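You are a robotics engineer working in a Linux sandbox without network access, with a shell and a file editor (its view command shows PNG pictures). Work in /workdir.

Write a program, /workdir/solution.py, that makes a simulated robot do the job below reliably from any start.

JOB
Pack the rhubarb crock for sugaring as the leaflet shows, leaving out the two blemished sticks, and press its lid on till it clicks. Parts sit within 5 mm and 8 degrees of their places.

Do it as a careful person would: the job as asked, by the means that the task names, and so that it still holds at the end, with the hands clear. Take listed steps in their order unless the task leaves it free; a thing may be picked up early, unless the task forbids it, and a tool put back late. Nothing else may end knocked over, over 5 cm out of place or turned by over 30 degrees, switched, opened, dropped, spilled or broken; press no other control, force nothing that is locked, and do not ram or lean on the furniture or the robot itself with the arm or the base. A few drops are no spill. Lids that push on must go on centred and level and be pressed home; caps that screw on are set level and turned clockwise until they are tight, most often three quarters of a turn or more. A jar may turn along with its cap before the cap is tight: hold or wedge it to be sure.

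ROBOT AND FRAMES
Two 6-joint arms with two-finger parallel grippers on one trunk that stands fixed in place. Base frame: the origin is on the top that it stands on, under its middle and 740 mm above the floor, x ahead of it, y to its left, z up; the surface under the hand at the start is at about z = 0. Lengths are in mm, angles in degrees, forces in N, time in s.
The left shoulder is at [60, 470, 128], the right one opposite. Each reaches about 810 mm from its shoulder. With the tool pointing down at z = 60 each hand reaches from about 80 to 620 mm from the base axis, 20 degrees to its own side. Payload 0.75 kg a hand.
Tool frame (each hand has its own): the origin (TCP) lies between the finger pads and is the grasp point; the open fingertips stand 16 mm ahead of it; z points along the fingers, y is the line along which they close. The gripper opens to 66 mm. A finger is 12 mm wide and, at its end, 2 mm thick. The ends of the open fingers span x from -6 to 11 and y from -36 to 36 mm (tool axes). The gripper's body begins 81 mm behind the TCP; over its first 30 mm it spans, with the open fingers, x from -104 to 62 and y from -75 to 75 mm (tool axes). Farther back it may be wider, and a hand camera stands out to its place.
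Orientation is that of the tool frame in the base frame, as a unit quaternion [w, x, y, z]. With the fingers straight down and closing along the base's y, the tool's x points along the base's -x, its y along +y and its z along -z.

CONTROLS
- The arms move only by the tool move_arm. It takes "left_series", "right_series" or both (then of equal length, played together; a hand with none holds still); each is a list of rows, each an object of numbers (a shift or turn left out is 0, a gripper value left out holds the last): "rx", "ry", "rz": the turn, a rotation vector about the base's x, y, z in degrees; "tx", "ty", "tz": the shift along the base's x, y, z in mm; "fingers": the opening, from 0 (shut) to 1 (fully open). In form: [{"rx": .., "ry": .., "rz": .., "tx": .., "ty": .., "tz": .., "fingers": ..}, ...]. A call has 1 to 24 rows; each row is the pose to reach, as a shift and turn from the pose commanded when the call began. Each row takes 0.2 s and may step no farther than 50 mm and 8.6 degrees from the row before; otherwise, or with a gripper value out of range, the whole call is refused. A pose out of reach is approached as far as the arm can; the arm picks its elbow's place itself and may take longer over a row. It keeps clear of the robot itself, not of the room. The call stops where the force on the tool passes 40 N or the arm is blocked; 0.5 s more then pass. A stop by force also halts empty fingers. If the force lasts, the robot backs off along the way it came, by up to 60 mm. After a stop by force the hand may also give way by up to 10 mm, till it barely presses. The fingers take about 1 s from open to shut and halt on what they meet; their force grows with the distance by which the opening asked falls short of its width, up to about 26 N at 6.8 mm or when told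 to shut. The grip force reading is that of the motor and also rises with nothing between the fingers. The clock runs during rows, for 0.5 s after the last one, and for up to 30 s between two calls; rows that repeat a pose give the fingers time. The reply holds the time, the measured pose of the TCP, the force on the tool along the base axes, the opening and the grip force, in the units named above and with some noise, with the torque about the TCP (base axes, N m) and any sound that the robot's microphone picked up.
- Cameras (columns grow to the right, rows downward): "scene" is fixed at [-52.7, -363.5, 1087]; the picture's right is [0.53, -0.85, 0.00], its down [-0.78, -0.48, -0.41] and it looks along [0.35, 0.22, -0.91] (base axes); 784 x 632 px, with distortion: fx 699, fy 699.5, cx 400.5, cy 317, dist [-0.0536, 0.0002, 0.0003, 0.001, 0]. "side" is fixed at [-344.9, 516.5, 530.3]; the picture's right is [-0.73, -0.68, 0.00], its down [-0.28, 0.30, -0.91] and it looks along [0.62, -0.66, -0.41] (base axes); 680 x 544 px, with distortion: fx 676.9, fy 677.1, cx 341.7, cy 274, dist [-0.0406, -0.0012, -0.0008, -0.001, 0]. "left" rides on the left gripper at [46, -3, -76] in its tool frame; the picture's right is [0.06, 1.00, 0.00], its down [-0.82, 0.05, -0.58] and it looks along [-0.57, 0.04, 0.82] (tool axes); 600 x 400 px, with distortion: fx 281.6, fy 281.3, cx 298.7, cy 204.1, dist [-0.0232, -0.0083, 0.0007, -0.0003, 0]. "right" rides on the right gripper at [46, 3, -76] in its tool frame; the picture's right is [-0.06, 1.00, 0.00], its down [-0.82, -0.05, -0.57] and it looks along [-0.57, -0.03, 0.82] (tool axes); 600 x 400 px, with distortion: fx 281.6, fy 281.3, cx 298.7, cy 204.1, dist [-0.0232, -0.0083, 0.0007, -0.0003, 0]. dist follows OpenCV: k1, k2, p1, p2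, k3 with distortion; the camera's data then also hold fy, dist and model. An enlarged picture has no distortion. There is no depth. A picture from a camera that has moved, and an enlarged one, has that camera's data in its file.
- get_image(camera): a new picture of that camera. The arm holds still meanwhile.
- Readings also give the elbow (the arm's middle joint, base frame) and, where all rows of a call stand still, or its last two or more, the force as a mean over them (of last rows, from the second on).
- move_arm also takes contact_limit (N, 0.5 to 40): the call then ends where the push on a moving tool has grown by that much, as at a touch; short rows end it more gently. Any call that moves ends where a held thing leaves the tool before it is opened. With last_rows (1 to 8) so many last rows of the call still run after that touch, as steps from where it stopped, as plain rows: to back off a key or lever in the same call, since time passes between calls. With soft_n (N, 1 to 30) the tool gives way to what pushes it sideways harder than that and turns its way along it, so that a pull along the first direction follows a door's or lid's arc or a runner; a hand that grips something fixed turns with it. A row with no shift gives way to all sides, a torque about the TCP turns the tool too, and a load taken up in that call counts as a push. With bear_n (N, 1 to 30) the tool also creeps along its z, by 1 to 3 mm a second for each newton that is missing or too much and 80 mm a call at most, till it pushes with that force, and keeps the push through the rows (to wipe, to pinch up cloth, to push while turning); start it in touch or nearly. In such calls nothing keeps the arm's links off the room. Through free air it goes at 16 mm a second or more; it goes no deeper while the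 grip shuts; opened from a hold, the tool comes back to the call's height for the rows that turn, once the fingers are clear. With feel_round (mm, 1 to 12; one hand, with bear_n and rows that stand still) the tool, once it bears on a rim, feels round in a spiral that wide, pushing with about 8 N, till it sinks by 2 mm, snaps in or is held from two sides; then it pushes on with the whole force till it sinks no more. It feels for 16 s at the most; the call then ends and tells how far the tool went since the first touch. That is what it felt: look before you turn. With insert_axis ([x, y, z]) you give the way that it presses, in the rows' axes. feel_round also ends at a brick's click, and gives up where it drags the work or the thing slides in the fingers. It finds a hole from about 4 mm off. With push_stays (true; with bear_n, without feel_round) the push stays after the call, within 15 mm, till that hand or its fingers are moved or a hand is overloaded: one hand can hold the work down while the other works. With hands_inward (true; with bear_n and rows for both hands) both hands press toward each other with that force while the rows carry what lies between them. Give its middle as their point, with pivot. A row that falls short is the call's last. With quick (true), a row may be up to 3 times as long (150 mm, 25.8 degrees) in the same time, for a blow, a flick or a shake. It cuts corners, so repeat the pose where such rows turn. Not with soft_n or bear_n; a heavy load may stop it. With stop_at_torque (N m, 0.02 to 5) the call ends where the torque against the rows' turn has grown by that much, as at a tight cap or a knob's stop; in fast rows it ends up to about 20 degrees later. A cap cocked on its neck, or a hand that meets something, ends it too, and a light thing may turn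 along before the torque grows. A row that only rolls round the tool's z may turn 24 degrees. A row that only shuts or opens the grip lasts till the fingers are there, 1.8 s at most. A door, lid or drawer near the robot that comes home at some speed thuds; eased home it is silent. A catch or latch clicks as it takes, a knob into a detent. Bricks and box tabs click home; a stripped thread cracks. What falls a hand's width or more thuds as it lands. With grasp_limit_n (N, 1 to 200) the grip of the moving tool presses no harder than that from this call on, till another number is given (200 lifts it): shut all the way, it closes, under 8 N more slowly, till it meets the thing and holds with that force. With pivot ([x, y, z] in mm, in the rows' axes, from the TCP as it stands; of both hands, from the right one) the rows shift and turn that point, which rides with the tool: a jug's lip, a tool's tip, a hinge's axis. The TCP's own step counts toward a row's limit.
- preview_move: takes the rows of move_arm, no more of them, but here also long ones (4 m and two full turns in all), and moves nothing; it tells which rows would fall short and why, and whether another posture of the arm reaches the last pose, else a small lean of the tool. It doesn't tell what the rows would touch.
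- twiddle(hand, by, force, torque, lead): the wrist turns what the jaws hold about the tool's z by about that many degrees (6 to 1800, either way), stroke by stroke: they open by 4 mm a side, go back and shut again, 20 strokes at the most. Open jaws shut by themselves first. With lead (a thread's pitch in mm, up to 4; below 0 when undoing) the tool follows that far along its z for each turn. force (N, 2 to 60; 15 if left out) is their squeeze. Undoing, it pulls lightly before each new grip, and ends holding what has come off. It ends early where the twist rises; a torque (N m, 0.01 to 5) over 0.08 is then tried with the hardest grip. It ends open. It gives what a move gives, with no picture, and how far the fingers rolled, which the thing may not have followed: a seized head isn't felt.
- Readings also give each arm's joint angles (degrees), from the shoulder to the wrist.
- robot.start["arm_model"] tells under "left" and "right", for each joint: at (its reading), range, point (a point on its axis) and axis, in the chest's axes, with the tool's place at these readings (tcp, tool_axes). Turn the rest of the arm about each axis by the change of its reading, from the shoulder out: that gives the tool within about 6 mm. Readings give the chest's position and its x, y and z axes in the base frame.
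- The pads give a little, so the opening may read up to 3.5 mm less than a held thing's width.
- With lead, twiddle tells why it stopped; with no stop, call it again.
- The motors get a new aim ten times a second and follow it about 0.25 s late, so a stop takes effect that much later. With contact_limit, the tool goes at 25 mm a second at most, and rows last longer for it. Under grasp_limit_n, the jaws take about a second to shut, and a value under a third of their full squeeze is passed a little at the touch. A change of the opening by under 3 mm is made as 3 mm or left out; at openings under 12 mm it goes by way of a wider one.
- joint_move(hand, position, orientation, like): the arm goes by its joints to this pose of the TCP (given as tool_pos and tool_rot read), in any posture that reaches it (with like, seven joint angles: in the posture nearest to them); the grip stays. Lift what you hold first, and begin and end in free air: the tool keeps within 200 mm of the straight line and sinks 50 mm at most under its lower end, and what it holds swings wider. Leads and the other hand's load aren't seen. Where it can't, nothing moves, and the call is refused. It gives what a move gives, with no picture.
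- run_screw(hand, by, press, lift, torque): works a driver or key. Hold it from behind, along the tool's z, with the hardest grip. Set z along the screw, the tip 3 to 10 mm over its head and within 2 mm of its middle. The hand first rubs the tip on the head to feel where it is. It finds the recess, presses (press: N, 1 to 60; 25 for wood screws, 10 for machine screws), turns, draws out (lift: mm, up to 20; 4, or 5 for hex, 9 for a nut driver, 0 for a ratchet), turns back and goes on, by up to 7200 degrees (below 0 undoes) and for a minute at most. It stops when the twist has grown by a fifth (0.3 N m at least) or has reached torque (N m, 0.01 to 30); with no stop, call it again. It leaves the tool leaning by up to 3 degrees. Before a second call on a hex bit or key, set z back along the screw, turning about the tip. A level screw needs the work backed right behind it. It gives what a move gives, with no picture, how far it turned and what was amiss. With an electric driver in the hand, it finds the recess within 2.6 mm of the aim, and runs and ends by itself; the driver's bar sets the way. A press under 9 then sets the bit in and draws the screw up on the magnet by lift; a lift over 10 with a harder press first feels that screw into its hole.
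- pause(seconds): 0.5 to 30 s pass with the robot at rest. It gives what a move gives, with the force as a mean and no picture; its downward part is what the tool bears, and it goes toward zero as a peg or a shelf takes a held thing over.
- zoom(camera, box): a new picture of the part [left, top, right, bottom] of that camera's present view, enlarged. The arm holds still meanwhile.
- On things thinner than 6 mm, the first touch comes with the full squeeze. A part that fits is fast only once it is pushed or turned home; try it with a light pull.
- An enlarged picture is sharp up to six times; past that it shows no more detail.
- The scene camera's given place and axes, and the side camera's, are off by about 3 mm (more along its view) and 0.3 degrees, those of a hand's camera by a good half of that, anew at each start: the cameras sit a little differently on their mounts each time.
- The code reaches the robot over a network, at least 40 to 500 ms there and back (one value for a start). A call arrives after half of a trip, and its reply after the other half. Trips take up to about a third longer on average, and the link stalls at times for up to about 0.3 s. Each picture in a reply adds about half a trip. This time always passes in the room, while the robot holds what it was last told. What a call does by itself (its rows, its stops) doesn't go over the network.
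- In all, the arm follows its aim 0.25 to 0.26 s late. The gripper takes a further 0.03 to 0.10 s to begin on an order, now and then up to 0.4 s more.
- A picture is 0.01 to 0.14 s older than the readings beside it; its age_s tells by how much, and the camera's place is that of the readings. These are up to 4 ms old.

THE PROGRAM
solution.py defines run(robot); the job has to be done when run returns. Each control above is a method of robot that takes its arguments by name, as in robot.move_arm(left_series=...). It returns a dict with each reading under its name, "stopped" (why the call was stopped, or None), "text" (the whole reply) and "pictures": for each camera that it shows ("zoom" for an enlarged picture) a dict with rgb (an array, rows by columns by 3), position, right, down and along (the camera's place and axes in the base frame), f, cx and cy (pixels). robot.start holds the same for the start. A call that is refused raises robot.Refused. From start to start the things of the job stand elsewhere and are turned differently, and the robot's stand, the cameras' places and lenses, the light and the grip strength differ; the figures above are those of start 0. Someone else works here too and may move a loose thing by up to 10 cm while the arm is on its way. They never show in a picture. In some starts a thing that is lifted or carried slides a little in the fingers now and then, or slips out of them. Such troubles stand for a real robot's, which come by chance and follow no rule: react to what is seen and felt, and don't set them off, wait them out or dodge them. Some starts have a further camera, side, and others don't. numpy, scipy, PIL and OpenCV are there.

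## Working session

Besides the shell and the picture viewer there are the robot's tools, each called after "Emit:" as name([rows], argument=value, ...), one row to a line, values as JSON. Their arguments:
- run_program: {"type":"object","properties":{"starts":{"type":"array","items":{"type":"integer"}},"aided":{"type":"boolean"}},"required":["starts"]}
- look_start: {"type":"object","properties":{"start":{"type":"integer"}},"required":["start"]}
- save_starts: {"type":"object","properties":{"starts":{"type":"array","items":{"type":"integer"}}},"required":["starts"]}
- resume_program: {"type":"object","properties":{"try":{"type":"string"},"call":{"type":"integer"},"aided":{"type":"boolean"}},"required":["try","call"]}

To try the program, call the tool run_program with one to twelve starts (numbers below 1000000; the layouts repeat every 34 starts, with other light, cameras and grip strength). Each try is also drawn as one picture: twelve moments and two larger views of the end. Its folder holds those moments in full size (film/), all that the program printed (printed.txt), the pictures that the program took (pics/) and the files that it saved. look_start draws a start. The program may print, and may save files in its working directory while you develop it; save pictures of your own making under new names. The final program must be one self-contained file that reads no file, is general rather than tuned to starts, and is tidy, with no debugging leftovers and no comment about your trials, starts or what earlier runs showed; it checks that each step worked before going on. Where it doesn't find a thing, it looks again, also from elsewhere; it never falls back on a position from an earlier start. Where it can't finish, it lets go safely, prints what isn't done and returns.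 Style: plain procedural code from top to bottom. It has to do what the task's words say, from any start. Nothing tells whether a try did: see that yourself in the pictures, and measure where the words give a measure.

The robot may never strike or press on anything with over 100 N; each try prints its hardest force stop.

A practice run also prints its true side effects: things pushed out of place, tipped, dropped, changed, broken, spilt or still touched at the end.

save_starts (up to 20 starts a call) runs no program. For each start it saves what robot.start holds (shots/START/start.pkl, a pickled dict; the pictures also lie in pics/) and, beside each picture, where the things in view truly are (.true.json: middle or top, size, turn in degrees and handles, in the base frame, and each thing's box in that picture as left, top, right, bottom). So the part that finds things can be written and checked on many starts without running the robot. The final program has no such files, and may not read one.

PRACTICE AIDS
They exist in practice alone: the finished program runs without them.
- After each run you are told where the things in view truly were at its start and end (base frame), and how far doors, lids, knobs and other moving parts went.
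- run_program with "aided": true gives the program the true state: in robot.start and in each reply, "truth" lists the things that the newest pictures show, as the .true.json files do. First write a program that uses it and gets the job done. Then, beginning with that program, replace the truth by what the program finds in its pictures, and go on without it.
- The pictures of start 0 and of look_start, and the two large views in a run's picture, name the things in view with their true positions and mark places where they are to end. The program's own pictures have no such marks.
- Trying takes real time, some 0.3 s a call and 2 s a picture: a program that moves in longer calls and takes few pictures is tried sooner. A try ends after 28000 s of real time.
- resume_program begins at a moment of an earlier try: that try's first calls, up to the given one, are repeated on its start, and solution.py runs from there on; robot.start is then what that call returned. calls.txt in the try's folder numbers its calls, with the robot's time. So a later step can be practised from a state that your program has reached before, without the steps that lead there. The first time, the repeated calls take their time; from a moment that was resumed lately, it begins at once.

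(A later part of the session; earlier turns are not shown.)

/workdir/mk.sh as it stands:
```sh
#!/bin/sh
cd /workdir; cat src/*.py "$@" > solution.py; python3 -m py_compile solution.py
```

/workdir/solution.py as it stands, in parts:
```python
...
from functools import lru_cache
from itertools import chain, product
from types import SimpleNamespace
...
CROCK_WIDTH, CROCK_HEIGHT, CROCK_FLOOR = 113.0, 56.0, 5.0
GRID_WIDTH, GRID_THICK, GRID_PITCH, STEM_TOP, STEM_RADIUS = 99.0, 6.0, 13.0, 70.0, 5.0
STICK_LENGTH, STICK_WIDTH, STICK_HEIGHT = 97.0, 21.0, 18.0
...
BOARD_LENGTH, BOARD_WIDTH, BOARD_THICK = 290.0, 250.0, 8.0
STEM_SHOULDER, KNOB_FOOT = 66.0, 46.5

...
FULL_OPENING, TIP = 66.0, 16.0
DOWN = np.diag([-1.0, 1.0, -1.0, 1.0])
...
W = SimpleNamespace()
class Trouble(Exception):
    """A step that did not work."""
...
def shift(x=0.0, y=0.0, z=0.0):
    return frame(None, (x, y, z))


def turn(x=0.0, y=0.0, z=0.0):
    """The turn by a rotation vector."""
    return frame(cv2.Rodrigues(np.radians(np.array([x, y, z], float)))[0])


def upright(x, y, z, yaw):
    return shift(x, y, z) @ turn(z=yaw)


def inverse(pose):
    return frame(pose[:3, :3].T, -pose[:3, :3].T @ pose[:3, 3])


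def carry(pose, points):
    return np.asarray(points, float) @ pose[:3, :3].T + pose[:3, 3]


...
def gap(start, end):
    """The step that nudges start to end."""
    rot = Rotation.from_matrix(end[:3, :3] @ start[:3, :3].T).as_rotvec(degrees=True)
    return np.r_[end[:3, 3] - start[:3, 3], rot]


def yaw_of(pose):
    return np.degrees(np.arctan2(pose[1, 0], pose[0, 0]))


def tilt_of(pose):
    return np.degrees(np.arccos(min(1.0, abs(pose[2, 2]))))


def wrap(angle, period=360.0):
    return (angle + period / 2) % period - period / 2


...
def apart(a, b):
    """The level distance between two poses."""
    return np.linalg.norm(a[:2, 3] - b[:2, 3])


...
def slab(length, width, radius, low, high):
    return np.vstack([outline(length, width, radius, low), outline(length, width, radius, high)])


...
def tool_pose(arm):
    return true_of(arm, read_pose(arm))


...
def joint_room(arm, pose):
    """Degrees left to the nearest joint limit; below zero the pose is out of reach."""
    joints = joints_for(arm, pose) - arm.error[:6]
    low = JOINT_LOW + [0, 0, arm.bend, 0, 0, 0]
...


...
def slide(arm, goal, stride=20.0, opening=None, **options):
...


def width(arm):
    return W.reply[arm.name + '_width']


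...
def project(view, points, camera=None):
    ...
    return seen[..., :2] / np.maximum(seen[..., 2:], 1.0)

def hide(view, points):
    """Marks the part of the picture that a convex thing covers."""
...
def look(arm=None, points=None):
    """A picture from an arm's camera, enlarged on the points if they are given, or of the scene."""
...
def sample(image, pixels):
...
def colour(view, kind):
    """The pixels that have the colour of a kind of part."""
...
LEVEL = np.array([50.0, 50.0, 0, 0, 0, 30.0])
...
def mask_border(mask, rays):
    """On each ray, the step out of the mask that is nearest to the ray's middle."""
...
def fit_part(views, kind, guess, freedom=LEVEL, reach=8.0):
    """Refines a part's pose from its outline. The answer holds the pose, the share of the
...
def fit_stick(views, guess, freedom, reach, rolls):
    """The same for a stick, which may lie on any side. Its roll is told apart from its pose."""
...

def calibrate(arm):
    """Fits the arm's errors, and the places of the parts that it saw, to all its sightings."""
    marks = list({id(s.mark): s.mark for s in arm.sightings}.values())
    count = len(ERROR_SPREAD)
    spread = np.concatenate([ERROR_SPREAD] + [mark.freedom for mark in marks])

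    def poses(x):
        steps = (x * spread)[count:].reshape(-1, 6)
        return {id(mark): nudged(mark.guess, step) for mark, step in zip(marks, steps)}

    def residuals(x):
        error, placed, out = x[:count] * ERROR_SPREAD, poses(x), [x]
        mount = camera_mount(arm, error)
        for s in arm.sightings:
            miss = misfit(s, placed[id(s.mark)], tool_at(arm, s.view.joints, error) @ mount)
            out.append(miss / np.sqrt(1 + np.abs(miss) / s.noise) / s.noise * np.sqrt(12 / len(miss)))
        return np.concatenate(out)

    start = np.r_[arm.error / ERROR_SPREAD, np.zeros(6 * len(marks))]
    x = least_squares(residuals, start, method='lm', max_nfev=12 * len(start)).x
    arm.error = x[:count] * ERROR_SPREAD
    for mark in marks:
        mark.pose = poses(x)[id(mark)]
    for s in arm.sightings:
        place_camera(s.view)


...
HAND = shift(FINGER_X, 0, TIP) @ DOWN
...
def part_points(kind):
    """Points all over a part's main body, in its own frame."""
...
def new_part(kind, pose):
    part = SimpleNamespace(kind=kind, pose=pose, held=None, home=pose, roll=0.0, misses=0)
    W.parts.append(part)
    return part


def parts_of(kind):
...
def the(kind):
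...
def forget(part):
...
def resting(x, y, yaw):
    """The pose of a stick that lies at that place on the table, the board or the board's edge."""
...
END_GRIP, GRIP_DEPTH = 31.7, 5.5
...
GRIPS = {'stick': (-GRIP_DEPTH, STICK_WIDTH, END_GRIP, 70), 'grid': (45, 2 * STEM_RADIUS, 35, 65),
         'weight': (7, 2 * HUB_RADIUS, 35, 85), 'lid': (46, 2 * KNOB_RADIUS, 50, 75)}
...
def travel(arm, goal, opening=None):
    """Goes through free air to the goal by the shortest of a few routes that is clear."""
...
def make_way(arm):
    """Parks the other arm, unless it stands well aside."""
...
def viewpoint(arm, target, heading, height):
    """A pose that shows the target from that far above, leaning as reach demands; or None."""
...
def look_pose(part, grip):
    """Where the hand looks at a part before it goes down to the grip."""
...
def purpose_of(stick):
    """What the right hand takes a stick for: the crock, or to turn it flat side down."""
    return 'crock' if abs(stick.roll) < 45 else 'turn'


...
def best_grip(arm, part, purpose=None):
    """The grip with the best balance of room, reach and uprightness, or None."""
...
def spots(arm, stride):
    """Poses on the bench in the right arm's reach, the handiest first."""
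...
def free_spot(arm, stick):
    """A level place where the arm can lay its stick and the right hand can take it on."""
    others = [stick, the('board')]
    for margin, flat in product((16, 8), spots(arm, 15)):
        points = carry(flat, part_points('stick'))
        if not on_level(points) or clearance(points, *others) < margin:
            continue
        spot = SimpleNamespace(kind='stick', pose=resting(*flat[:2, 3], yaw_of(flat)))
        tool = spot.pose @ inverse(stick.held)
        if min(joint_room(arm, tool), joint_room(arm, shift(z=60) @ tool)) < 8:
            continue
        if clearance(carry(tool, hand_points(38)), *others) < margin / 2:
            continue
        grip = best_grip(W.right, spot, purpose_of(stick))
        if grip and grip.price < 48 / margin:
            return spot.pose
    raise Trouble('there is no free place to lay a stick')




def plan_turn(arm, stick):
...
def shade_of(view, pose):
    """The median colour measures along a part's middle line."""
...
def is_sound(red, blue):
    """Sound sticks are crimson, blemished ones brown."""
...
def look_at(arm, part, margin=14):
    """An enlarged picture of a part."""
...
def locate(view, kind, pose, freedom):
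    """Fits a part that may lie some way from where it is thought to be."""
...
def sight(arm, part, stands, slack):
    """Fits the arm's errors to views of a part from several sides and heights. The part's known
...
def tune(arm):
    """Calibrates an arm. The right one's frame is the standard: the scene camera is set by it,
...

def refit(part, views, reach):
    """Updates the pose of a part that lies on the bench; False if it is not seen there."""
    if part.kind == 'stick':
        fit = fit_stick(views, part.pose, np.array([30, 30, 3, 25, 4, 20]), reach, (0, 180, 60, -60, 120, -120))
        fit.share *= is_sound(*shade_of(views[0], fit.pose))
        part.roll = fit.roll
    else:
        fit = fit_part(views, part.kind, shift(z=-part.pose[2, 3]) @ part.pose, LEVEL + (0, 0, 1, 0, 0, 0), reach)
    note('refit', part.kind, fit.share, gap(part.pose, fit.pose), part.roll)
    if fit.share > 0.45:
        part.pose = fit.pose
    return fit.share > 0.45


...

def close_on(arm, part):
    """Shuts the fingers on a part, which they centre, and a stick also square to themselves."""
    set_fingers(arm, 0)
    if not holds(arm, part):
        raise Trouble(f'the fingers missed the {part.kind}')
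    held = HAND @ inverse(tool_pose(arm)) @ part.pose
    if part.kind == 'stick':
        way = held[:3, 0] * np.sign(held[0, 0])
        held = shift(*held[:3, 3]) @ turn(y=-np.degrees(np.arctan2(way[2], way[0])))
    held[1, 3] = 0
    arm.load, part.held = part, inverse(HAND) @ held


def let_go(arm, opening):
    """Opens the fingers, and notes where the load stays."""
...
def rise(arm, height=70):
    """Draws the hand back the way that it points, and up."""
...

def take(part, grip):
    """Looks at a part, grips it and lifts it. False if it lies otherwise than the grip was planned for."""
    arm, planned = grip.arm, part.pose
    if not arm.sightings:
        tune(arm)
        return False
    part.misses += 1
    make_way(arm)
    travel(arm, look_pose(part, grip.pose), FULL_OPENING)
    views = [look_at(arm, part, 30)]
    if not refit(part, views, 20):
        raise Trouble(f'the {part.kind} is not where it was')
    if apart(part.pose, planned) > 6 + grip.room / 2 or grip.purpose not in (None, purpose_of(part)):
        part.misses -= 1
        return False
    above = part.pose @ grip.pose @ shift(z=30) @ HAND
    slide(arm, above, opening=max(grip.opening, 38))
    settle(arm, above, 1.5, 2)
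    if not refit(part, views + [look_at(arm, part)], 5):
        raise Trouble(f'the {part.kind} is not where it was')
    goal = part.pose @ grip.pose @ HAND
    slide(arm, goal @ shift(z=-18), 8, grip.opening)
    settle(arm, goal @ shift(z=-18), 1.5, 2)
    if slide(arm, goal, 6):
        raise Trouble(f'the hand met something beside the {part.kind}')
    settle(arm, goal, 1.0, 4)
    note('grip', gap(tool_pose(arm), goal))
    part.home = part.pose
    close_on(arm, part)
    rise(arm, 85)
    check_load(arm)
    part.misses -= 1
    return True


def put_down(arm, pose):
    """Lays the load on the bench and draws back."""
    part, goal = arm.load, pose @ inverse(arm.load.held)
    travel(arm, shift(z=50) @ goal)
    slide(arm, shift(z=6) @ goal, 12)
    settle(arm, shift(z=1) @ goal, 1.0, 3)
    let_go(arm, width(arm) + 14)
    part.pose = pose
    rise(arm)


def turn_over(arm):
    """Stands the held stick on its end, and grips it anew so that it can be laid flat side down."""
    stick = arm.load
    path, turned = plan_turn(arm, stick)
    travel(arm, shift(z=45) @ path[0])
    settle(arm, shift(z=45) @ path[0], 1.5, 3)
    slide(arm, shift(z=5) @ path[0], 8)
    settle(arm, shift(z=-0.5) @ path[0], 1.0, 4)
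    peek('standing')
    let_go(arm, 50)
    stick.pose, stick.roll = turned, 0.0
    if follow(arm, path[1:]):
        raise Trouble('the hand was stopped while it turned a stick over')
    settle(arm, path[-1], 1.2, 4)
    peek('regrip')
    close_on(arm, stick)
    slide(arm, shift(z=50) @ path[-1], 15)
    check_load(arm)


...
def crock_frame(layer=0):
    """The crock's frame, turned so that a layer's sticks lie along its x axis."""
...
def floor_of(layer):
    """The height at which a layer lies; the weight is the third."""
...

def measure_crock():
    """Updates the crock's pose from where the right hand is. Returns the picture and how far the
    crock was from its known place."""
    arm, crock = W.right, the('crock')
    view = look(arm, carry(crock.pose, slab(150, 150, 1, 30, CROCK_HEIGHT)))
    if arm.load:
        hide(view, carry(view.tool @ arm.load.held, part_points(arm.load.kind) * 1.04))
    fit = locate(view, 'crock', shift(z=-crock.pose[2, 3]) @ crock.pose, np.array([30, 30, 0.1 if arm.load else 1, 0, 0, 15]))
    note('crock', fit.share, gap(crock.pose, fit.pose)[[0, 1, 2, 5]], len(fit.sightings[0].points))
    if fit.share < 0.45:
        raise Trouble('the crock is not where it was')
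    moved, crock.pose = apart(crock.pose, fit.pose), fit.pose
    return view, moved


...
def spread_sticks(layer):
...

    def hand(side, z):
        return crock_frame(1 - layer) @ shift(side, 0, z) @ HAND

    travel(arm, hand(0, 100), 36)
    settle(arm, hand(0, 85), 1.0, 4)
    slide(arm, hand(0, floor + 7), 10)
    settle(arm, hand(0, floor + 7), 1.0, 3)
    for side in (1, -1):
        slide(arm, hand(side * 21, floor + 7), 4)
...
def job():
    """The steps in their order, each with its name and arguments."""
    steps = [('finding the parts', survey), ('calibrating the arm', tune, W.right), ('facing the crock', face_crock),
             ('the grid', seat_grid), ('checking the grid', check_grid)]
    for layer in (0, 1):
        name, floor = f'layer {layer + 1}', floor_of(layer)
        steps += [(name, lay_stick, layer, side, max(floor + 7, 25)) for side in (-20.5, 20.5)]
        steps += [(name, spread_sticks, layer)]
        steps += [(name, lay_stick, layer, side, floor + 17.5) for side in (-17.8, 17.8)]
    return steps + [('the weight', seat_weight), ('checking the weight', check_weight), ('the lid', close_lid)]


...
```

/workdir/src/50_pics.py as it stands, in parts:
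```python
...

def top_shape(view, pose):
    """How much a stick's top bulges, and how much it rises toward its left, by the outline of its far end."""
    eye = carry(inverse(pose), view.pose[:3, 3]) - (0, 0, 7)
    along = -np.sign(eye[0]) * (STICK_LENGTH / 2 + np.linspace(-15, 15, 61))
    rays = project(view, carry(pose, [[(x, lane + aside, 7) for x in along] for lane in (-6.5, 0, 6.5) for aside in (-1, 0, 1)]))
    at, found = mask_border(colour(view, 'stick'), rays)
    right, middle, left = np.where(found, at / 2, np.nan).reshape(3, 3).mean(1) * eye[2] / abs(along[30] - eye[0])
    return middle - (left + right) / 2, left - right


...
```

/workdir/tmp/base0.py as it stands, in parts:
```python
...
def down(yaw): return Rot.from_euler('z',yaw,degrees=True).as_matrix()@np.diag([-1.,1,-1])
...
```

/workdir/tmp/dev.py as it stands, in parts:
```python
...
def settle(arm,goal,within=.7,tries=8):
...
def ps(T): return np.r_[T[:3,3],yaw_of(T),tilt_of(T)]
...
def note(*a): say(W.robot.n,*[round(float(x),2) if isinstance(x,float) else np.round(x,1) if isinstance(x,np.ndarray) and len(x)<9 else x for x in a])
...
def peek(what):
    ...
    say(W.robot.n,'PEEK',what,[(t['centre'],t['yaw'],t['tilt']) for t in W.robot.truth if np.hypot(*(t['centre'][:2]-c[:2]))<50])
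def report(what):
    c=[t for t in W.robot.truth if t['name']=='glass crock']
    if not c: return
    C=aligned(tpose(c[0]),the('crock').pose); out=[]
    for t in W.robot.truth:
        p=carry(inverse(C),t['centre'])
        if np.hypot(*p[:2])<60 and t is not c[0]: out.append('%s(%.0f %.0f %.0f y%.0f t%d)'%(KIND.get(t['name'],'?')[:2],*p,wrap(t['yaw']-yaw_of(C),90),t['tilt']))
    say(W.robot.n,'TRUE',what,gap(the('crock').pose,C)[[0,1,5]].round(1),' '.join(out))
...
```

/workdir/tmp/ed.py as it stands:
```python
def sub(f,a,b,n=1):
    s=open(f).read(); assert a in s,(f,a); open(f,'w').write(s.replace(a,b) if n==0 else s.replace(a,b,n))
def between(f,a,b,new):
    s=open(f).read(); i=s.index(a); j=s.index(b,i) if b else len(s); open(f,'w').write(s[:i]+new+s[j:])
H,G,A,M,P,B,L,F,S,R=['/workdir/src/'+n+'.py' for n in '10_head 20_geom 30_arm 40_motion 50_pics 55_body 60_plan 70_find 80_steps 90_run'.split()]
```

```bash
cd /workdir/tmp && python3 - <<'EOF'
exec(open('/workdir/tmp/ed.py').read())
between(P,'def top_shape(','def calibrate(','''def bulge_of(view, pose):
    """How much a stick's top bulges, by the outline of its far end; not a number if that is hidden."""
    eye = carry(inverse(pose), view.pose[:3, 3]) - (0, 0, 7)
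    along = -np.sign(eye[0]) * (STICK_LENGTH / 2 + np.linspace(-15, 15, 61))
    lanes = [[(x, y, 7) for x in along] for y in (-1, 0, 1, -7.5, -6.5, -5.5, 5.5, 6.5, 7.5)]
    at, found = mask_border(colour(view, 'stick'), project(view, carry(pose, lanes)))
    heights = np.where(found, at / 2, np.nan) * eye[2] / abs(along[30] - eye[0])
    return heights[:3].mean() - heights[3:].mean()


''')
sub(M,'''def width(arm):''','''def descend(arm, goal, stride=6.0):
    """Goes down to the goal with care. False if something holds the hand up before it gets there."""
    for _ in range(2):
        stopped = slide(arm, goal, stride, contact_limit=16)
        note('descend', stopped and stopped[:60], gap(tool_pose(arm), goal), W.reply[arm.name + '_force'], width(arm))
        if gap(goal, tool_pose(arm))[2] < 2.5:
            return True
    return False


def width(arm):''')
between(S,'def refit(','def close_on(','''def refit(part, views, guess, reach):
    """Updates the pose of a part that lies on the bench, and of a stick also which side is up."""
    if part.kind == 'stick':
        fit = fit_stick(views, guess, (0, 180), np.array([30, 30, 2, 15, 2, 20]), reach)
        fit.share *= is_sound(*shade_of(views[0], fit.pose))
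    else:
        fit = fit_part(views, part.kind, guess, LEVEL + (0, 0, 1, 0, 0, 0), reach)
    note('refit', part.kind, fit.share, gap(part.pose, fit.pose), bulge_of(views[-1], fit.pose) if part.kind == 'stick' else '')
    if fit.share < 0.45:
        raise Trouble(f'the {part.kind} is not where it was')
    part.pose = fit.pose
    if part.kind == 'stick' and part.roll != 90:
        part.roll = 180 if bulge_of(views[-1], fit.pose) < 0.35 else 0


def holds(arm, part):
    return -7 < width(arm) - GRIPS[part.kind][1] < 4


def check_load(arm):
    """Measures how the part lies in the hand. A stick that feels narrow is gripped on its side."""
    part, tool = arm.load, tool_pose(arm)
    if not holds(arm, part):
        raise Trouble(f'the {part.kind} slipped out of the fingers')
    view = look_at(arm, part)
    if part.kind == 'stick':
        for other in W.parts:
            if other is not part and other.kind in ('stick', 'blemished', 'crock', 'weight'):
                hide(view, carry(other.pose, part_points(other.kind)))
        part.roll = 90 if width(arm) < STICK_HEIGHT - 0.5 else 180 * (part.roll == 180)
        fit = fit_stick([view], tool @ part.held, {part.roll, wrap(-part.roll)}, np.array([5, 1, 1.2, 8, 3, 2]), 8)
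    else:
        fit = fit_part([view], part.kind, tool @ part.held, np.array([4, 4, 3, 3, 3, 6]), 8)
    note('load', part.kind, fit.share, gap(HAND @ part.held, HAND @ inverse(tool) @ fit.pose), part.roll, width(arm))
    if fit.share < 0.4:
        raise Trouble(f'the {part.kind} does not lie in the hand as it should')
    part.held = inverse(tool) @ fit.pose


''')
between(S,'def take(','def put_down(','''def take(part, grip):
    """Looks at a part, grips it and lifts it. False if it lies otherwise than the grip was planned for."""
    arm, planned = grip.arm, part.pose
    if not arm.sightings:
        tune(arm)
        return False
    part.misses += 1
    make_way(arm)
    travel(arm, look_pose(part, grip.pose), FULL_OPENING)
    views, place = [look_at(arm, part, 30)], (*planned[:2, 3], yaw_of(planned))
    refit(part, views, resting(*place) if part.kind == 'stick' else shift(z=-planned[2, 3]) @ planned, 20)
    if apart(part.pose, planned) > 6 + grip.room / 2 or grip.purpose not in (None, purpose_of(part)):
        part.misses -= 1
        return False
    above = part.pose @ grip.pose @ shift(z=30) @ HAND
    slide(arm, above, opening=max(grip.opening, 38))
    settle(arm, above, 1.5, 2)
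    refit(part, views + [look_at(arm, part)], part.pose, 5)
    goal = part.pose @ grip.pose @ HAND
    slide(arm, goal @ shift(z=-18), 8, grip.opening)
    settle(arm, goal @ shift(z=-18), 1.5, 2)
    if slide(arm, goal, 6):
        raise Trouble(f'the hand met something beside the {part.kind}')
    settle(arm, goal, 1.1, 4)
    note('grip', gap(tool_pose(arm), goal))
    close_on(arm, part)
    part.home = tool_pose(arm) @ part.held
    rise(arm, 85)
    check_load(arm)
    part.misses -= 1
    return True


''')
sub(S,"stick.pose, stick.roll = turned, 0.0","stick.pose, stick.roll = turned, 0")
sub(S,"    peek('standing')\n","")
sub(S,"    peek('regrip')\n","")
sub(B,"roll=0.0","roll=0")
sub(L,"return 'crock' if abs(stick.roll) < 45 else 'turn'","return 'turn' if stick.roll else 'crock'")
sub(L,'''    """A level place where the arm can lay its stick and the right hand can take it on."""''','''    """A level place where the arm can lay its stick and the right hand can take it on; else its old place."""''')
sub(L,'''    raise Trouble('there is no free place to lay a stick')



''','''    note('NO FREE SPOT')
    return stick.home

''')
sub(L,"product((16, 8), spots(arm, 15))","product((16, 8, 4), spots(arm, 15))")
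between(S,'def measure_crock(',None,'''def fit_crock():
    """A picture of the crock from where the right hand is, and the crock's pose in it."""
    arm, crock = W.right, the('crock')
    view = look(arm, carry(crock.pose, slab(150, 150, 1, 30, CROCK_HEIGHT)))
    if arm.load:
        hide(view, carry(view.tool @ arm.load.held, part_points(arm.load.kind) * 1.04))
    fit = locate(view, 'crock', shift(z=-crock.pose[2, 3]) @ crock.pose, np.array([30, 30, 1, 0, 0, 15]))
    note('crock', fit.share, gap(crock.pose, fit.pose)[[0, 1, 2, 5]])
    if fit.share < 0.4:
        raise Trouble('the crock is not where it was')
    return view, fit.pose


def go_above(layer):
    """Takes the right hand to where it sees all of the crock, along the layer's sticks if it can."""
    make_way(W.right)
    for k in (0, 1, -1, 2):
        pose = viewpoint(W.right, carry(crock_frame(), (0, 0, CROCK_HEIGHT)), yaw_of(crock_frame(layer + k)), 190)
        if pose is not None:
            return travel(W.right, pose, FULL_OPENING)
    raise Trouble('the crock is out of reach')


def view_crock(layer=0):
    """Measures the crock and the grid's stem from above, and returns the picture."""
    for _ in range(3):
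        go_above(layer)
        before = the('crock').pose
        view, the('crock').pose = fit_crock()
        if apart(before, the('crock').pose) < 12:
            break
    stem = fit_part([view], 'stem', crock_frame() @ shift(z=CROCK_FLOOR), np.array([5, 5, 0, 0, 0, 0]), 6)
    W.stem = stem.pose if stem.share > 0.45 and apart(stem.pose, crock_frame()) < 7 else crock_frame()
    report('top', stem.share, stem_place())
    return view


def stem_place(layer=0):
    """How far the stem stands from the crock's middle, along and across the layer."""
    return (inverse(crock_frame(layer)) @ W.stem)[:2, 3]


def is_in_place(view, kind, z):
    """Whether the picture shows the part level at that height in the middle of the crock."""
    place = crock_frame() @ shift(z=z)
    fit = fit_part([view], kind, place, np.array([5, 5, 6, 4, 4, 8]), 8)
    miss = gap(place, fit.pose)
    note('in place', kind, fit.share, miss)
    return fit.share > 0.45 and np.linalg.norm(miss[:3]) < 7 and np.linalg.norm(miss[3:]) < 8


def is_covered(view, layer, side, half_width=5):
    """Whether a stick of the layer lies that far to the side: it is red, and even along its length."""
    strip = [[(x, side + y, floor_of(layer) + STICK_HEIGHT / 2) for x in range(-38, 39)]
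             for y in range(-half_width, half_width + 1)]
    pixels = project(view, carry(crock_frame(layer), strip))
    red, uneven = (sample(view.red, pixels) > 0.3).mean(), np.abs(np.diff(sample(view.light, pixels).mean(0))).mean()
    note('covered', side, red, uneven * 10)
    return red > 0.7 and uneven < 0.055


def on_rim(view, layer):
    """The end and the side at which a stick of the layer rests on the crock's rim, or None."""
    sides = np.arange(-50, 51)
    for end, least in ((-1, 0.12), (1, 0.4)):
        rim = [[(end * x, side, CROCK_HEIGHT) for side in sides] for x in (51, 53, 55)]
        red = (sample(view.red, project(view, carry(crock_frame(layer), rim))) > least).all(0)
        if red.sum() > 5:
            return end, np.median(sides[red])
    return None


def packed(part):
    """Lets go of the right hand's load in the crock, and draws the hand straight up."""
    let_go(W.right, GRIPS[part.kind][1] + (5 if part.kind == 'stick' else 18))
    forget(part)
    pose = tool_pose(W.right)
    slide(W.right, shift(z=115 - min(pose[2, 3], 75)) @ pose, 12)


# ---------------------------------------------------------------- grid, weight and lid

def fetch(kind):
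    """Takes the grid, the weight or the lid with the right hand, and carries it over the crock."""
    view_crock()
    for _ in range(4):
        grip = best_grip(W.right, the(kind))
        if not grip:
            raise Trouble(f'the {kind} is out of reach')
        if take(the(kind), grip):
            travel(W.right, over_crock(100))
            return check_load(W.right)
    raise Trouble(f'the {kind} could not be picked up')


def over_crock(z, place=(0, 0)):
    """The right hand's pose that holds its load level at that height and place in the crock."""
    arm = W.right
    poses = [crock_frame() @ shift(*place, z) @ turn(z=90 * k) @ inverse(arm.load.held) for k in range(4)]
    return min(poses, key=lambda pose: abs(wrap(yaw_of(pose @ DOWN) - yaw_of(crock_frame()) - 40))
               - 5 * min(joint_room(arm, shift(z=110 - z) @ pose), 15))


def lower(z, place=(0, 0), within=None):
    """Lowers the right hand's load to that height in the crock, and there corrects its place if asked to."""
    arm, goal = W.right, over_crock(z, place)
    if not descend(arm, goal) or not holds(arm, arm.load):
        raise Trouble(f'the {arm.load.kind} did not go down into its place')
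    if within:
        settle(arm, goal, within)


def seat_grid():
    fetch('grid')
    lower(CROCK_HEIGHT + 8, within=1.0)
    lower(CROCK_HEIGHT - 10)
    lower(CROCK_FLOOR + 8, within=0.9)
    lower(CROCK_FLOOR)
    packed(the('grid'))
    if not any(is_in_place(view_crock(layer), 'grid', CROCK_FLOOR) for layer in (0, 1)):
        raise Trouble('the grid does not lie in its place')
    W.wanted['grid'] = 0


def tune_at_crock():
    """Refines the right arm's errors on the grid in the crock, where they matter most."""
    grid = SimpleNamespace(kind='grid', pose=upright(*W.stem[:2, 3], CROCK_FLOOR, yaw_of(crock_frame())))
    sight(W.right, grid, [(yaw_of(crock_frame(layer)), 185) for layer in (0, 1)], 12.0)


def seat_weight():
    fetch('weight')
    stem, stem_top = stem_place(), CROCK_FLOOR + STEM_TOP
    lower(stem_top + 7, stem, within=0.9)
    lower(stem_top - 10, stem)
    lower(floor_of(2) + 7, 0.7 * stem)
    lower(floor_of(2) + 1, 0.7 * stem)
    packed(the('weight'))
    if not any(is_in_place(view_crock(layer), 'weight', floor_of(2)) for layer in (0, 1)):
        raise Trouble('the weight does not lie in its place')
    W.wanted['weight'] = 0


def close_lid():
    arm, home = W.right, CROCK_HEIGHT - LID_OVERLAP
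    fetch('lid')
    lower(CROCK_HEIGHT + 7, within=0.9)
    for z in np.arange(home + 4, home - 12, -2):
        stopped = slide(arm, over_crock(z), 3)
        note('lid', z, stopped, gap(tool_pose(arm), over_crock(48)), W.reply['right_force'], W.reply.get('heard'))
        if stopped or 'snap' in str(W.reply.get('heard')):
            break
    if 'snap' not in str(W.reply.get('heard')):
        raise Trouble('the lid did not click')
    packed(the('lid'))
    go_above(0)
    if not is_in_place(look(arm), 'lid', home):
        raise Trouble('the lid does not sit level on the crock')
    W.wanted['lid'] = 0


# ---------------------------------------------------------------- the sticks

def next_grip():
    """A stick and a grip on it: one that serves at once if there is any, else one to move the stick by."""
    sticks = sorted(parts_of('stick'), key=lambda stick: (stick.misses, apart(stick.pose, crock_frame())))
    for stick in sticks:
        grip = stick.misses == sticks[0].misses and best_grip(W.right, stick, purpose_of(stick))
        if grip:
            return stick, grip
    for stick in sticks:
        grips = list(filter(None, (best_grip(arm, stick) for arm in (W.right, W.left))))
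        if grips:
            return stick, min(grips, key=lambda grip: grip.price)
    raise Trouble('no stick is in reach')


def stick_in_hand(layer):
    """Gets a sound stick into the right hand, held by its end with its flat side down."""
    for _ in range(16):
        stick, grip = next_grip()
        note('stick', grip.arm.name, grip.purpose, ps(stick.pose), grip.price)
        if grip.purpose == 'crock':
            view_crock(layer)
        if not take(stick, grip):
            continue
        held = HAND @ stick.held
        note('held', ps(held), stick.roll)
        if grip.purpose == purpose_of(stick) == 'crock' and abs(held[0, 3] - END_GRIP) < 3 and tilt_of(held) < 7:
            return stick
        if grip.purpose == purpose_of(stick) == 'turn':
            turn_over(grip.arm)
        put_down(grip.arm, free_spot(grip.arm, stick))
    raise Trouble('no stick could be picked up')


def stick_ahead(arm):
    """How far the held stick's middle is ahead of the fingers. Its cut face tells if it has slid."""
    view, known = look_at(arm, arm.load), (HAND @ arm.load.held)[0, 3]
    fit = fit_part([view], 'cut', view.tool @ arm.load.held, np.array([8, 1.5, 0, 6, 0, 0]), 8)
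    seen = (HAND @ inverse(view.tool) @ fit.pose)[0, 3]
    report('hover', fit.share, known, seen)
    if abs(seen - known) > 3 or not holds(arm, arm.load):
        raise Trouble('a stick slid in the fingers')
    return (seen + known) / 2


def lay_stick(layer, side, tips):
    """Lets a stick into the crock, that far to the side and with the fingertips at that height."""
    arm = W.right
    stick = stick_in_hand(layer)
    side += stem_place(layer)[1] / 2

    def hand(back, z):
        return crock_frame(layer) @ shift(-back, side, z) @ HAND

    travel(arm, hand(END_GRIP, 110))
    slide(arm, hand(END_GRIP, 90))
    if apart(fit_crock()[1], crock_frame()) > 12:
        raise Trouble('the crock is not where it was')
    for back in stick_ahead(arm) - np.array([0.5, 3, 5]):
        slide(arm, hand(back, 88), 10)
        settle(arm, hand(back, 84), 1.5, 2)
        slide(arm, hand(back, 72), 6)
        settle(arm, hand(back, 69), 1.0, 4)
        if descend(arm, hand(back, 51)):
            break
    else:
        raise Trouble('a stick did not go down into the crock')
    if tips + 12 < 48:
        slide(arm, hand(back, tips + 12), 6)
        settle(arm, hand(back, tips + 12), 1.2, 2)
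    settle(arm, hand(back, tips), 1.1, 4)
    note('release', gap(tool_pose(arm), hand(back, tips)), width(arm))
    packed(stick)
    check_stick(layer, side)
    W.wanted['stick'] -= 1


def check_stick(layer, side):
    """Checks that a stick lies in its lane, and pushes it in if one end has stayed on the rim."""
    for _ in range(4):
        view = view_crock(layer)
        caught = on_rim(view, layer)
        if caught:
            push_in(layer, *caught)
        elif any(is_covered(view, layer, side + aside) for aside in (0, -4, 4)):
            return
    raise Trouble('a stick does not lie in its place')


def push_in(layer, end, side):
    """Pushes a stick's end off the rim with the shut fingers."""
    arm = W.right
    note('PUSH IN', end, side)

    def hand(out, z):
        return crock_frame(layer) @ shift(end * out, side, z) @ HAND

    travel(arm, hand(80, 100), 4)
    slide(arm, hand(80, CROCK_HEIGHT + 6), 10)
    settle(arm, hand(80, CROCK_HEIGHT + 4), 1.2, 3)
    slide(arm, hand(57, CROCK_HEIGHT + 4), 3)
    slide(arm, hand(70, 100), 10)


def spread_sticks(layer):
    """Pushes a layer's first two sticks out to the walls, with a finger on each side of the stem."""
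    arm, tips = W.right, floor_of(layer) + 7
    across = crock_frame(1 - layer)
    sign = np.sign(across[:3, 0] @ crock_frame(layer)[:3, 1])

    def hand(side, z):
        return crock_frame(1 - layer) @ shift(sign * side, 0, z) @ HAND

    for out in (24, 25, 26):
        view = view_crock(layer)
        middle = stem_place(layer)[1] / 2
        travel(arm, hand(middle, 100), 36)
        settle(arm, hand(middle, 85), 1.2, 4)
        slide(arm, hand(middle, tips + 14), 10)
        settle(arm, hand(middle, tips + 12), 1.2, 3)
        if not descend(arm, hand(middle, tips)):
            raise Trouble('the fingers did not go down between the sticks')
        for side in (1, -1):
            slide(arm, hand(side * (out - 3), tips), 4)
            settle(arm, hand(side * out, tips), 1.0, 4)
            note('pushed', gap(tool_pose(arm), hand(side * out, tips)))
        slide(arm, hand(0, tips + 7), 10)
        slide(arm, hand(0, 100))
        view = view_crock(layer)
        if all(is_covered(view, layer, 40 * side) and not is_covered(view, layer, 26 * side, 1) for side in (1, -1)):
            return
    raise Trouble('the first two sticks do not lie at the walls')


''')
sub(S,'''    across = crock_frame(1 - layer)
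    sign = np.sign(across[:3, 0] @ crock_frame(layer)[:3, 1])

    def hand(side, z):
        return crock_frame(1 - layer) @ shift(sign * side, 0, z) @ HAND

    for out in (24, 25, 26):
        view = view_crock(layer)
        middle = stem_place(layer)[1] / 2
''','''
    def hand(side, z):
        return crock_frame(1 - layer) @ shift(side, 0, z) @ HAND

    for out in (24, 25, 26):
        view_crock(layer)
        middle = stem_place(1 - layer)[0] / 2
''')
sub(H,"STEM_SHOULDER, KNOB_FOOT = 66.0, 46.5","STEM_SHOULDER, KNOB_FOOT, LID_OVERLAP = 66.0, 46.5, 8.0")
sub(H,"import chain, product","import product")
sub(R,"('checking the grid', check_grid)]","('calibrating at the crock', tune_at_crock)]")
sub(R,"(-17.8, 17.8)","(-18.2, 18.2)")
sub(R,"('checking the weight', check_weight), ","")
sub('/workdir/tmp/dev.py',"def report(what):","def report(what,*more):\n    note(what,*more)")
EOF
cd /workdir && ./mk.sh tmp/dev.py && python3 -m pyflakes solution.py 2>/dev/null | head; ls runs/012_start143; grep -n "lid" runs/012_start143/dev.txt | tail -8; grep -n "stem" runs/012*/dev.txt | head -12
```

```text
calls.txt
dev.txt
film
film.png
log.pkl
pics
printed.txt
solution.py
245:666 refit lid 0.97 [-0.2  0.1  0.7  0.   0.   0. ] 0.0
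247:677 load lid 0.96 [-1.4 -1.4  0.9 -0.5  1.2 -0.3] 0 28.3
248:679 load lid 0.96 [ 0.3  0.7 -1.3  0.1 -0.2  0.1] 0 28.3
251:691 lid 52 None [-0.5 -0.4 -5.5 -0.3  0.   0.1] [0.2, -0.1, 2.7] None
252:692 lid 50 None [ 0.1 -0.3 -2.5 -0.2 -0.2 -0. ] [0.3, 0.1, 2.8] None
253:693 lid 48 None [-0.1 -0.1 -1.1 -0.3 -0.1  0.3] [0.9, 1.5, 6.2] None
254:694 lid 46 None [-0.1 -0.5 -0.8 -0.4  0.1  0.3] [0.6, -3.1, 12.2] None
255:695 lid 44 None [-0.  -0.3  0.  -0.3  0.   0.1] [-1.1, -6.0, 20.8] snap
runs/012_start136/dev.txt:263:776 stem 0.98 [1.2 0.9]
runs/012_start136/dev.txt:271:796 stem 0.98 [1.3 0.8]
runs/012_start136/dev.txt:283:832 stem 0.98 [1.1 0.8]
runs/012_start136/dev.txt:295:874 stem 0.97 [1.4 0.8]
runs/012_start136/dev.txt:308:905 stem 0.98 [ 0.9 -0.6]
runs/012_start136/dev.txt:320:941 stem 0.97 [ 0.8 -0.5]
runs/012_start137/dev.txt:237:661 stem 0.96 [ 3.6 -0.2]
runs/012_start137/dev.txt:251:692 stem 0.96 [ 2.3 -2.5]
runs/012_start137/dev.txt:265:726 stem 0.99 [ 1.6 -3.1]
runs/012_start137/dev.txt:279:761 stem 0.97 [ 0.7 -3.2]
runs/012_start137/dev.txt:293:795 stem 0.99 [ 0.9 -3.1]
runs/012_start137/dev.txt:306:829 stem 0.98 [-0.7 -3.1]
```

Emit:
run_program(starts=[170,183,189,193], aided=true)

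```text
start 170: the program ran to its end; ended at 659 s after 449 calls; force stops 0; side effects: none; picture: runs/013_start170/film.png
truly, at the start (base frame, mm): glass crock middle [344.0, -173.0, 28.0], turned 100.0 degrees; drain grid middle [160.0, -333.0, 35.0], turned -133.0 degrees; sound rhubarb stick middle [355.0, 107.0, 17.0], turned -88.0 degrees; sound rhubarb stick middle [106.0, -21.0, 9.0], turned -85.0 degrees; sound rhubarb stick middle [157.0, -177.0, 9.0], turned 60.0 degrees; sound rhubarb stick middle [51.0, -179.0, 9.0], turned -98.0 degrees; sound rhubarb stick middle [456.0, 161.0, 14.0], turned 173.0 degrees; sound rhubarb stick middle [242.0, 24.0, 17.0], turned -80.0 degrees; sound rhubarb stick middle [308.0, 219.0, 13.0], turned -23.0 degrees; sound rhubarb stick middle [485.0, 81.0, 9.0], turned -94.0 degrees; crock weight middle [346.0, -346.0, 11.0], turned 77.0 degrees; crock lid middle [278.0, -564.0, 29.0], turned 2.0 degrees; blemished rhubarb stick middle [237.0, 104.0, 17.0], turned -2.0 degrees; rhubarb crock leaflet middle [558.0, -201.0, 133.0], turned -89.0 degrees; rhubarb board middle [300.0, 50.0, 4.0], turned -90.0 degrees; blemished rhubarb stick middle [363.0, -4.0, 17.0], turned -1.0 degrees
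truly, at the end (base frame, mm): glass crock middle [345.0, -173.0, 28.0], turned 100.0 degrees; drain grid middle [345.0, -172.0, 40.0], turned -80.0 degrees; sound rhubarb stick middle [386.0, -165.0, 38.0], turned -80.0 degrees; sound rhubarb stick middle [349.0, -190.0, 20.0], turned -171.0 degrees; sound rhubarb stick middle [352.0, -214.0, 20.0], turned 10.0 degrees; sound rhubarb stick middle [342.0, -156.0, 20.0], turned -172.0 degrees; sound rhubarb stick middle [364.0, -171.0, 38.0], turned 101.0 degrees; sound rhubarb stick middle [340.0, -132.0, 20.0], turned -170.0 degrees; sound rhubarb stick middle [328.0, -177.0, 38.0], turned -79.0 degrees; sound rhubarb stick middle [304.0, -180.0, 38.0], turned -80.0 degrees; crock weight middle [345.0, -172.0, 58.0], turned 100.0 degrees; crock lid middle [345.0, -173.0, 77.0], turned 100.0 degrees; filled jam jar middle [310.0, 710.0, 37.0], turned -69.0 degrees; filled jam jar middle [200.0, 710.0, 37.0], turned -82.0 degrees; glass jar lid middle [337.0, 380.0, 8.0], turned -90.0 degrees; glass jar lid middle [261.0, 380.0, 8.0], turned -90.0 degrees
The crock is packed and its lid has clicked.

start 183: the program ran to its end; ended at 651 s after 481 calls; force stops 0; side effects: none; picture: runs/013_start183/film.png
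truly, at the start (base frame, mm): glass crock middle [353.0, -139.0, 28.0], turned -14.0 degrees; drain grid middle [199.0, -169.0, 35.0], turned -1.0 degrees; sound rhubarb stick middle [275.0, 246.0, 17.0], turned 105.0 degrees; sound rhubarb stick middle [460.0, -134.0, 9.0], turned -91.0 degrees; sound rhubarb stick middle [192.0, 231.0, 9.0], turned 93.0 degrees; sound rhubarb stick middle [285.0, 57.0, 17.0], turned 107.0 degrees; sound rhubarb stick middle [153.0, 81.0, 9.0], turned -75.0 degrees; sound rhubarb stick middle [500.0, 98.0, 9.0], turned -105.0 degrees; sound rhubarb stick middle [413.0, 272.0, 13.0], turned 152.0 degrees; sound rhubarb stick middle [413.0, -8.0, 17.0], turned -3.0 degrees; crock weight middle [367.0, -321.0, 11.0], turned -138.0 degrees; crock lid middle [245.0, -527.0, 29.0], turned 145.0 degrees; blemished rhubarb stick middle [413.0, 46.0, 17.0], turned -1.0 degrees; rhubarb board middle [350.0, 100.0, 4.0], turned -90.0 degrees; blemished rhubarb stick middle [287.0, 154.0, 17.0], turned -2.0 degrees; screw band middle [320.0, 350.0, 10.0], turned -90.0 degrees
truly, at the end (base frame, mm): glass crock middle [352.0, -139.0, 28.0], turned -14.0 degrees; drain grid middle [352.0, -138.0, 40.0], turned -14.0 degrees; sound rhubarb stick middle [312.0, -129.0, 38.0], turned 76.0 degrees; sound rhubarb stick middle [340.0, -179.0, 20.0], turned 166.0 degrees; sound rhubarb stick middle [371.0, -142.0, 38.0], turned -106.0 degrees; sound rhubarb stick middle [346.0, -156.0, 20.0], turned -12.0 degrees; sound rhubarb stick middle [356.0, -120.0, 20.0], turned 165.0 degrees; sound rhubarb stick middle [392.0, -149.0, 38.0], turned -104.0 degrees; sound rhubarb stick middle [334.0, -135.0, 38.0], turned 78.0 degrees; sound rhubarb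 stick middle [361.0, -98.0, 20.0], turned -14.0 degrees; crock weight middle [352.0, -138.0, 58.0], turned -104.0 degrees; crock lid middle [352.0, -139.0, 77.0], turned 166.0 degrees; glass jar lid middle [311.0, 430.0, 8.0], turned -90.0 degrees; glass jar lid middle [235.0, 430.0, 8.0], turned -90.0 degrees; glass jar lid middle [387.0, 430.0, 8.0], turned -90.0 degrees; filled jam jar middle [360.0, 760.0, 37.0], turned -69.0 degrees
The crock is packed and its lid has clicked.

start 189: the program ran to its end; ended at 773 s after 510 calls; force stops 1, the hardest at 45 N; side effects: none; picture: runs/013_start189/film.png
truly, at the start (base frame, mm): glass crock middle [351.0, -175.0, 28.0], turned -92.0 degrees; drain grid middle [278.0, -347.0, 35.0], turned -77.0 degrees; sound rhubarb stick middle [503.0, 72.0, 14.0], turned 176.0 degrees; sound rhubarb stick middle [397.0, 75.0, 17.0], turned -53.0 degrees; sound rhubarb stick middle [184.0, -152.0, 9.0], turned 91.0 degrees; sound rhubarb stick middle [73.0, -9.0, 9.0], turned -95.0 degrees; sound rhubarb stick middle [393.0, 228.0, 9.0], turned 171.0 degrees; sound rhubarb stick middle [461.0, -179.0, 9.0], turned 72.0 degrees; sound rhubarb stick middle [109.0, 178.0, 9.0], turned 161.0 degrees; sound rhubarb stick middle [413.0, -58.0, 17.0], turned -3.0 degrees; crock weight middle [452.0, -348.0, 11.0], turned 96.0 degrees; crock lid middle [352.0, -582.0, 29.0], turned 170.0 degrees; blemished rhubarb stick middle [287.0, 104.0, 17.0], turned -2.0 degrees; rhubarb board middle [350.0, 50.0, 4.0], turned -90.0 degrees; blemished rhubarb stick middle [413.0, -4.0, 17.0], turned -1.0 degrees; screw band middle [320.0, 300.0, 10.0], turned -90.0 degrees
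truly, at the end (base frame, mm): glass crock middle [351.0, -175.0, 28.0], turned -92.0 degrees; drain grid middle [350.0, -173.0, 40.0], turned -92.0 degrees; sound rhubarb stick middle [392.0, -176.0, 38.0], turned 89.0 degrees; sound rhubarb stick middle [351.0, -158.0, 20.0], turned 176.0 degrees; sound rhubarb stick middle [350.0, -193.0, 20.0], turned -2.0 degrees; sound rhubarb stick middle [332.0, -173.0, 38.0], turned -93.0 degrees; sound rhubarb stick middle [309.0, -172.0, 38.0], turned 88.0 degrees; sound rhubarb stick middle [349.0, -216.0, 20.0], turned 178.0 degrees; sound rhubarb stick middle [368.0, -174.0, 38.0], turned -92.0 degrees; sound rhubarb stick middle [353.0, -133.0, 20.0], turned -2.0 degrees; crock weight middle [351.0, -173.0, 58.0], turned 88.0 degrees; crock lid middle [351.0, -175.0, 77.0], turned -92.0 degrees; filled jam jar middle [360.0, 710.0, 37.0], turned -69.0 degrees; glass jar lid middle [311.0, 380.0, 8.0], turned -90.0 degrees; glass jar lid middle [387.0, 380.0, 8.0], turned -90.0 degrees; glass jar lid middle [235.0, 380.0, 8.0], turned -90.0 degrees
The crock is packed and its lid has clicked.

start 193: the program ran to its end; ended at 830 s after 510 calls; force stops 1, the hardest at 40 N; side effects: none; picture: runs/013_start193/film.png
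truly, at the start (base frame, mm): glass crock middle [156.0, -140.0, 28.0], turned -105.0 degrees; drain grid middle [206.0, -334.0, 35.0], turned -73.0 degrees; sound rhubarb stick middle [237.0, 208.0, 17.0], turned 3.0 degrees; sound rhubarb stick middle [132.0, 53.0, 13.0], turned 10.0 degrees; sound rhubarb stick middle [173.0, -9.0, 17.0], turned -164.0 degrees; sound rhubarb stick middle [348.0, -93.0, 9.0], turned -21.0 degrees; sound rhubarb stick middle [226.0, 288.0, 9.0], turned 12.0 degrees; sound rhubarb stick middle [456.0, 222.0, 9.0], turned -92.0 degrees; sound rhubarb stick middle [336.0, 96.0, 17.0], turned 12.0 degrees; sound rhubarb stick middle [406.0, -342.0, 9.0], turned 20.0 degrees; crock weight middle [377.0, -221.0, 11.0], turned 96.0 degrees; crock lid middle [358.0, -499.0, 29.0], turned 39.0 degrees; blemished rhubarb stick middle [363.0, 46.0, 17.0], turned -1.0 degrees; rhubarb board middle [300.0, 100.0, 4.0], turned -90.0 degrees; blemished rhubarb stick middle [237.0, 154.0, 17.0], turned -2.0 degrees; rhubarb crock leaflet middle [584.0, -115.0, 133.0], turned -90.0 degrees
truly, at the end (base frame, mm): glass crock middle [156.0, -140.0, 28.0], turned -105.0 degrees; drain grid middle [155.0, -139.0, 40.0], turned -105.0 degrees; sound rhubarb stick middle [116.0, -128.0, 38.0], turned 75.0 degrees; sound rhubarb stick middle [166.0, -100.0, 20.0], turned 165.0 degrees; sound rhubarb stick middle [145.0, -179.0, 20.0], turned 165.0 degrees; sound rhubarb stick middle [151.0, -157.0, 20.0], turned -14.0 degrees; sound rhubarb stick middle [137.0, -135.0, 38.0], turned -105.0 degrees; sound rhubarb stick middle [172.0, -144.0, 38.0], turned -107.0 degrees; sound rhubarb stick middle [194.0, -149.0, 38.0], turned 75.0 degrees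; sound rhubarb stick middle [160.0, -123.0, 20.0], turned -15.0 degrees; crock weight middle [156.0, -139.0, 58.0], turned 75.0 degrees; crock lid middle [156.0, -140.0, 77.0], turned 75.0 degrees; glass jar lid middle [337.0, 430.0, 8.0], turned -90.0 degrees; glass jar lid middle [261.0, 430.0, 8.0], turned -90.0 degrees; filled jam jar middle [310.0, 760.0, 37.0], turned -69.0 degrees; glass jar lid middle [413.0, 430.0, 8.0], turned -90.0 degrees
The crock is packed and its lid has clicked.
```

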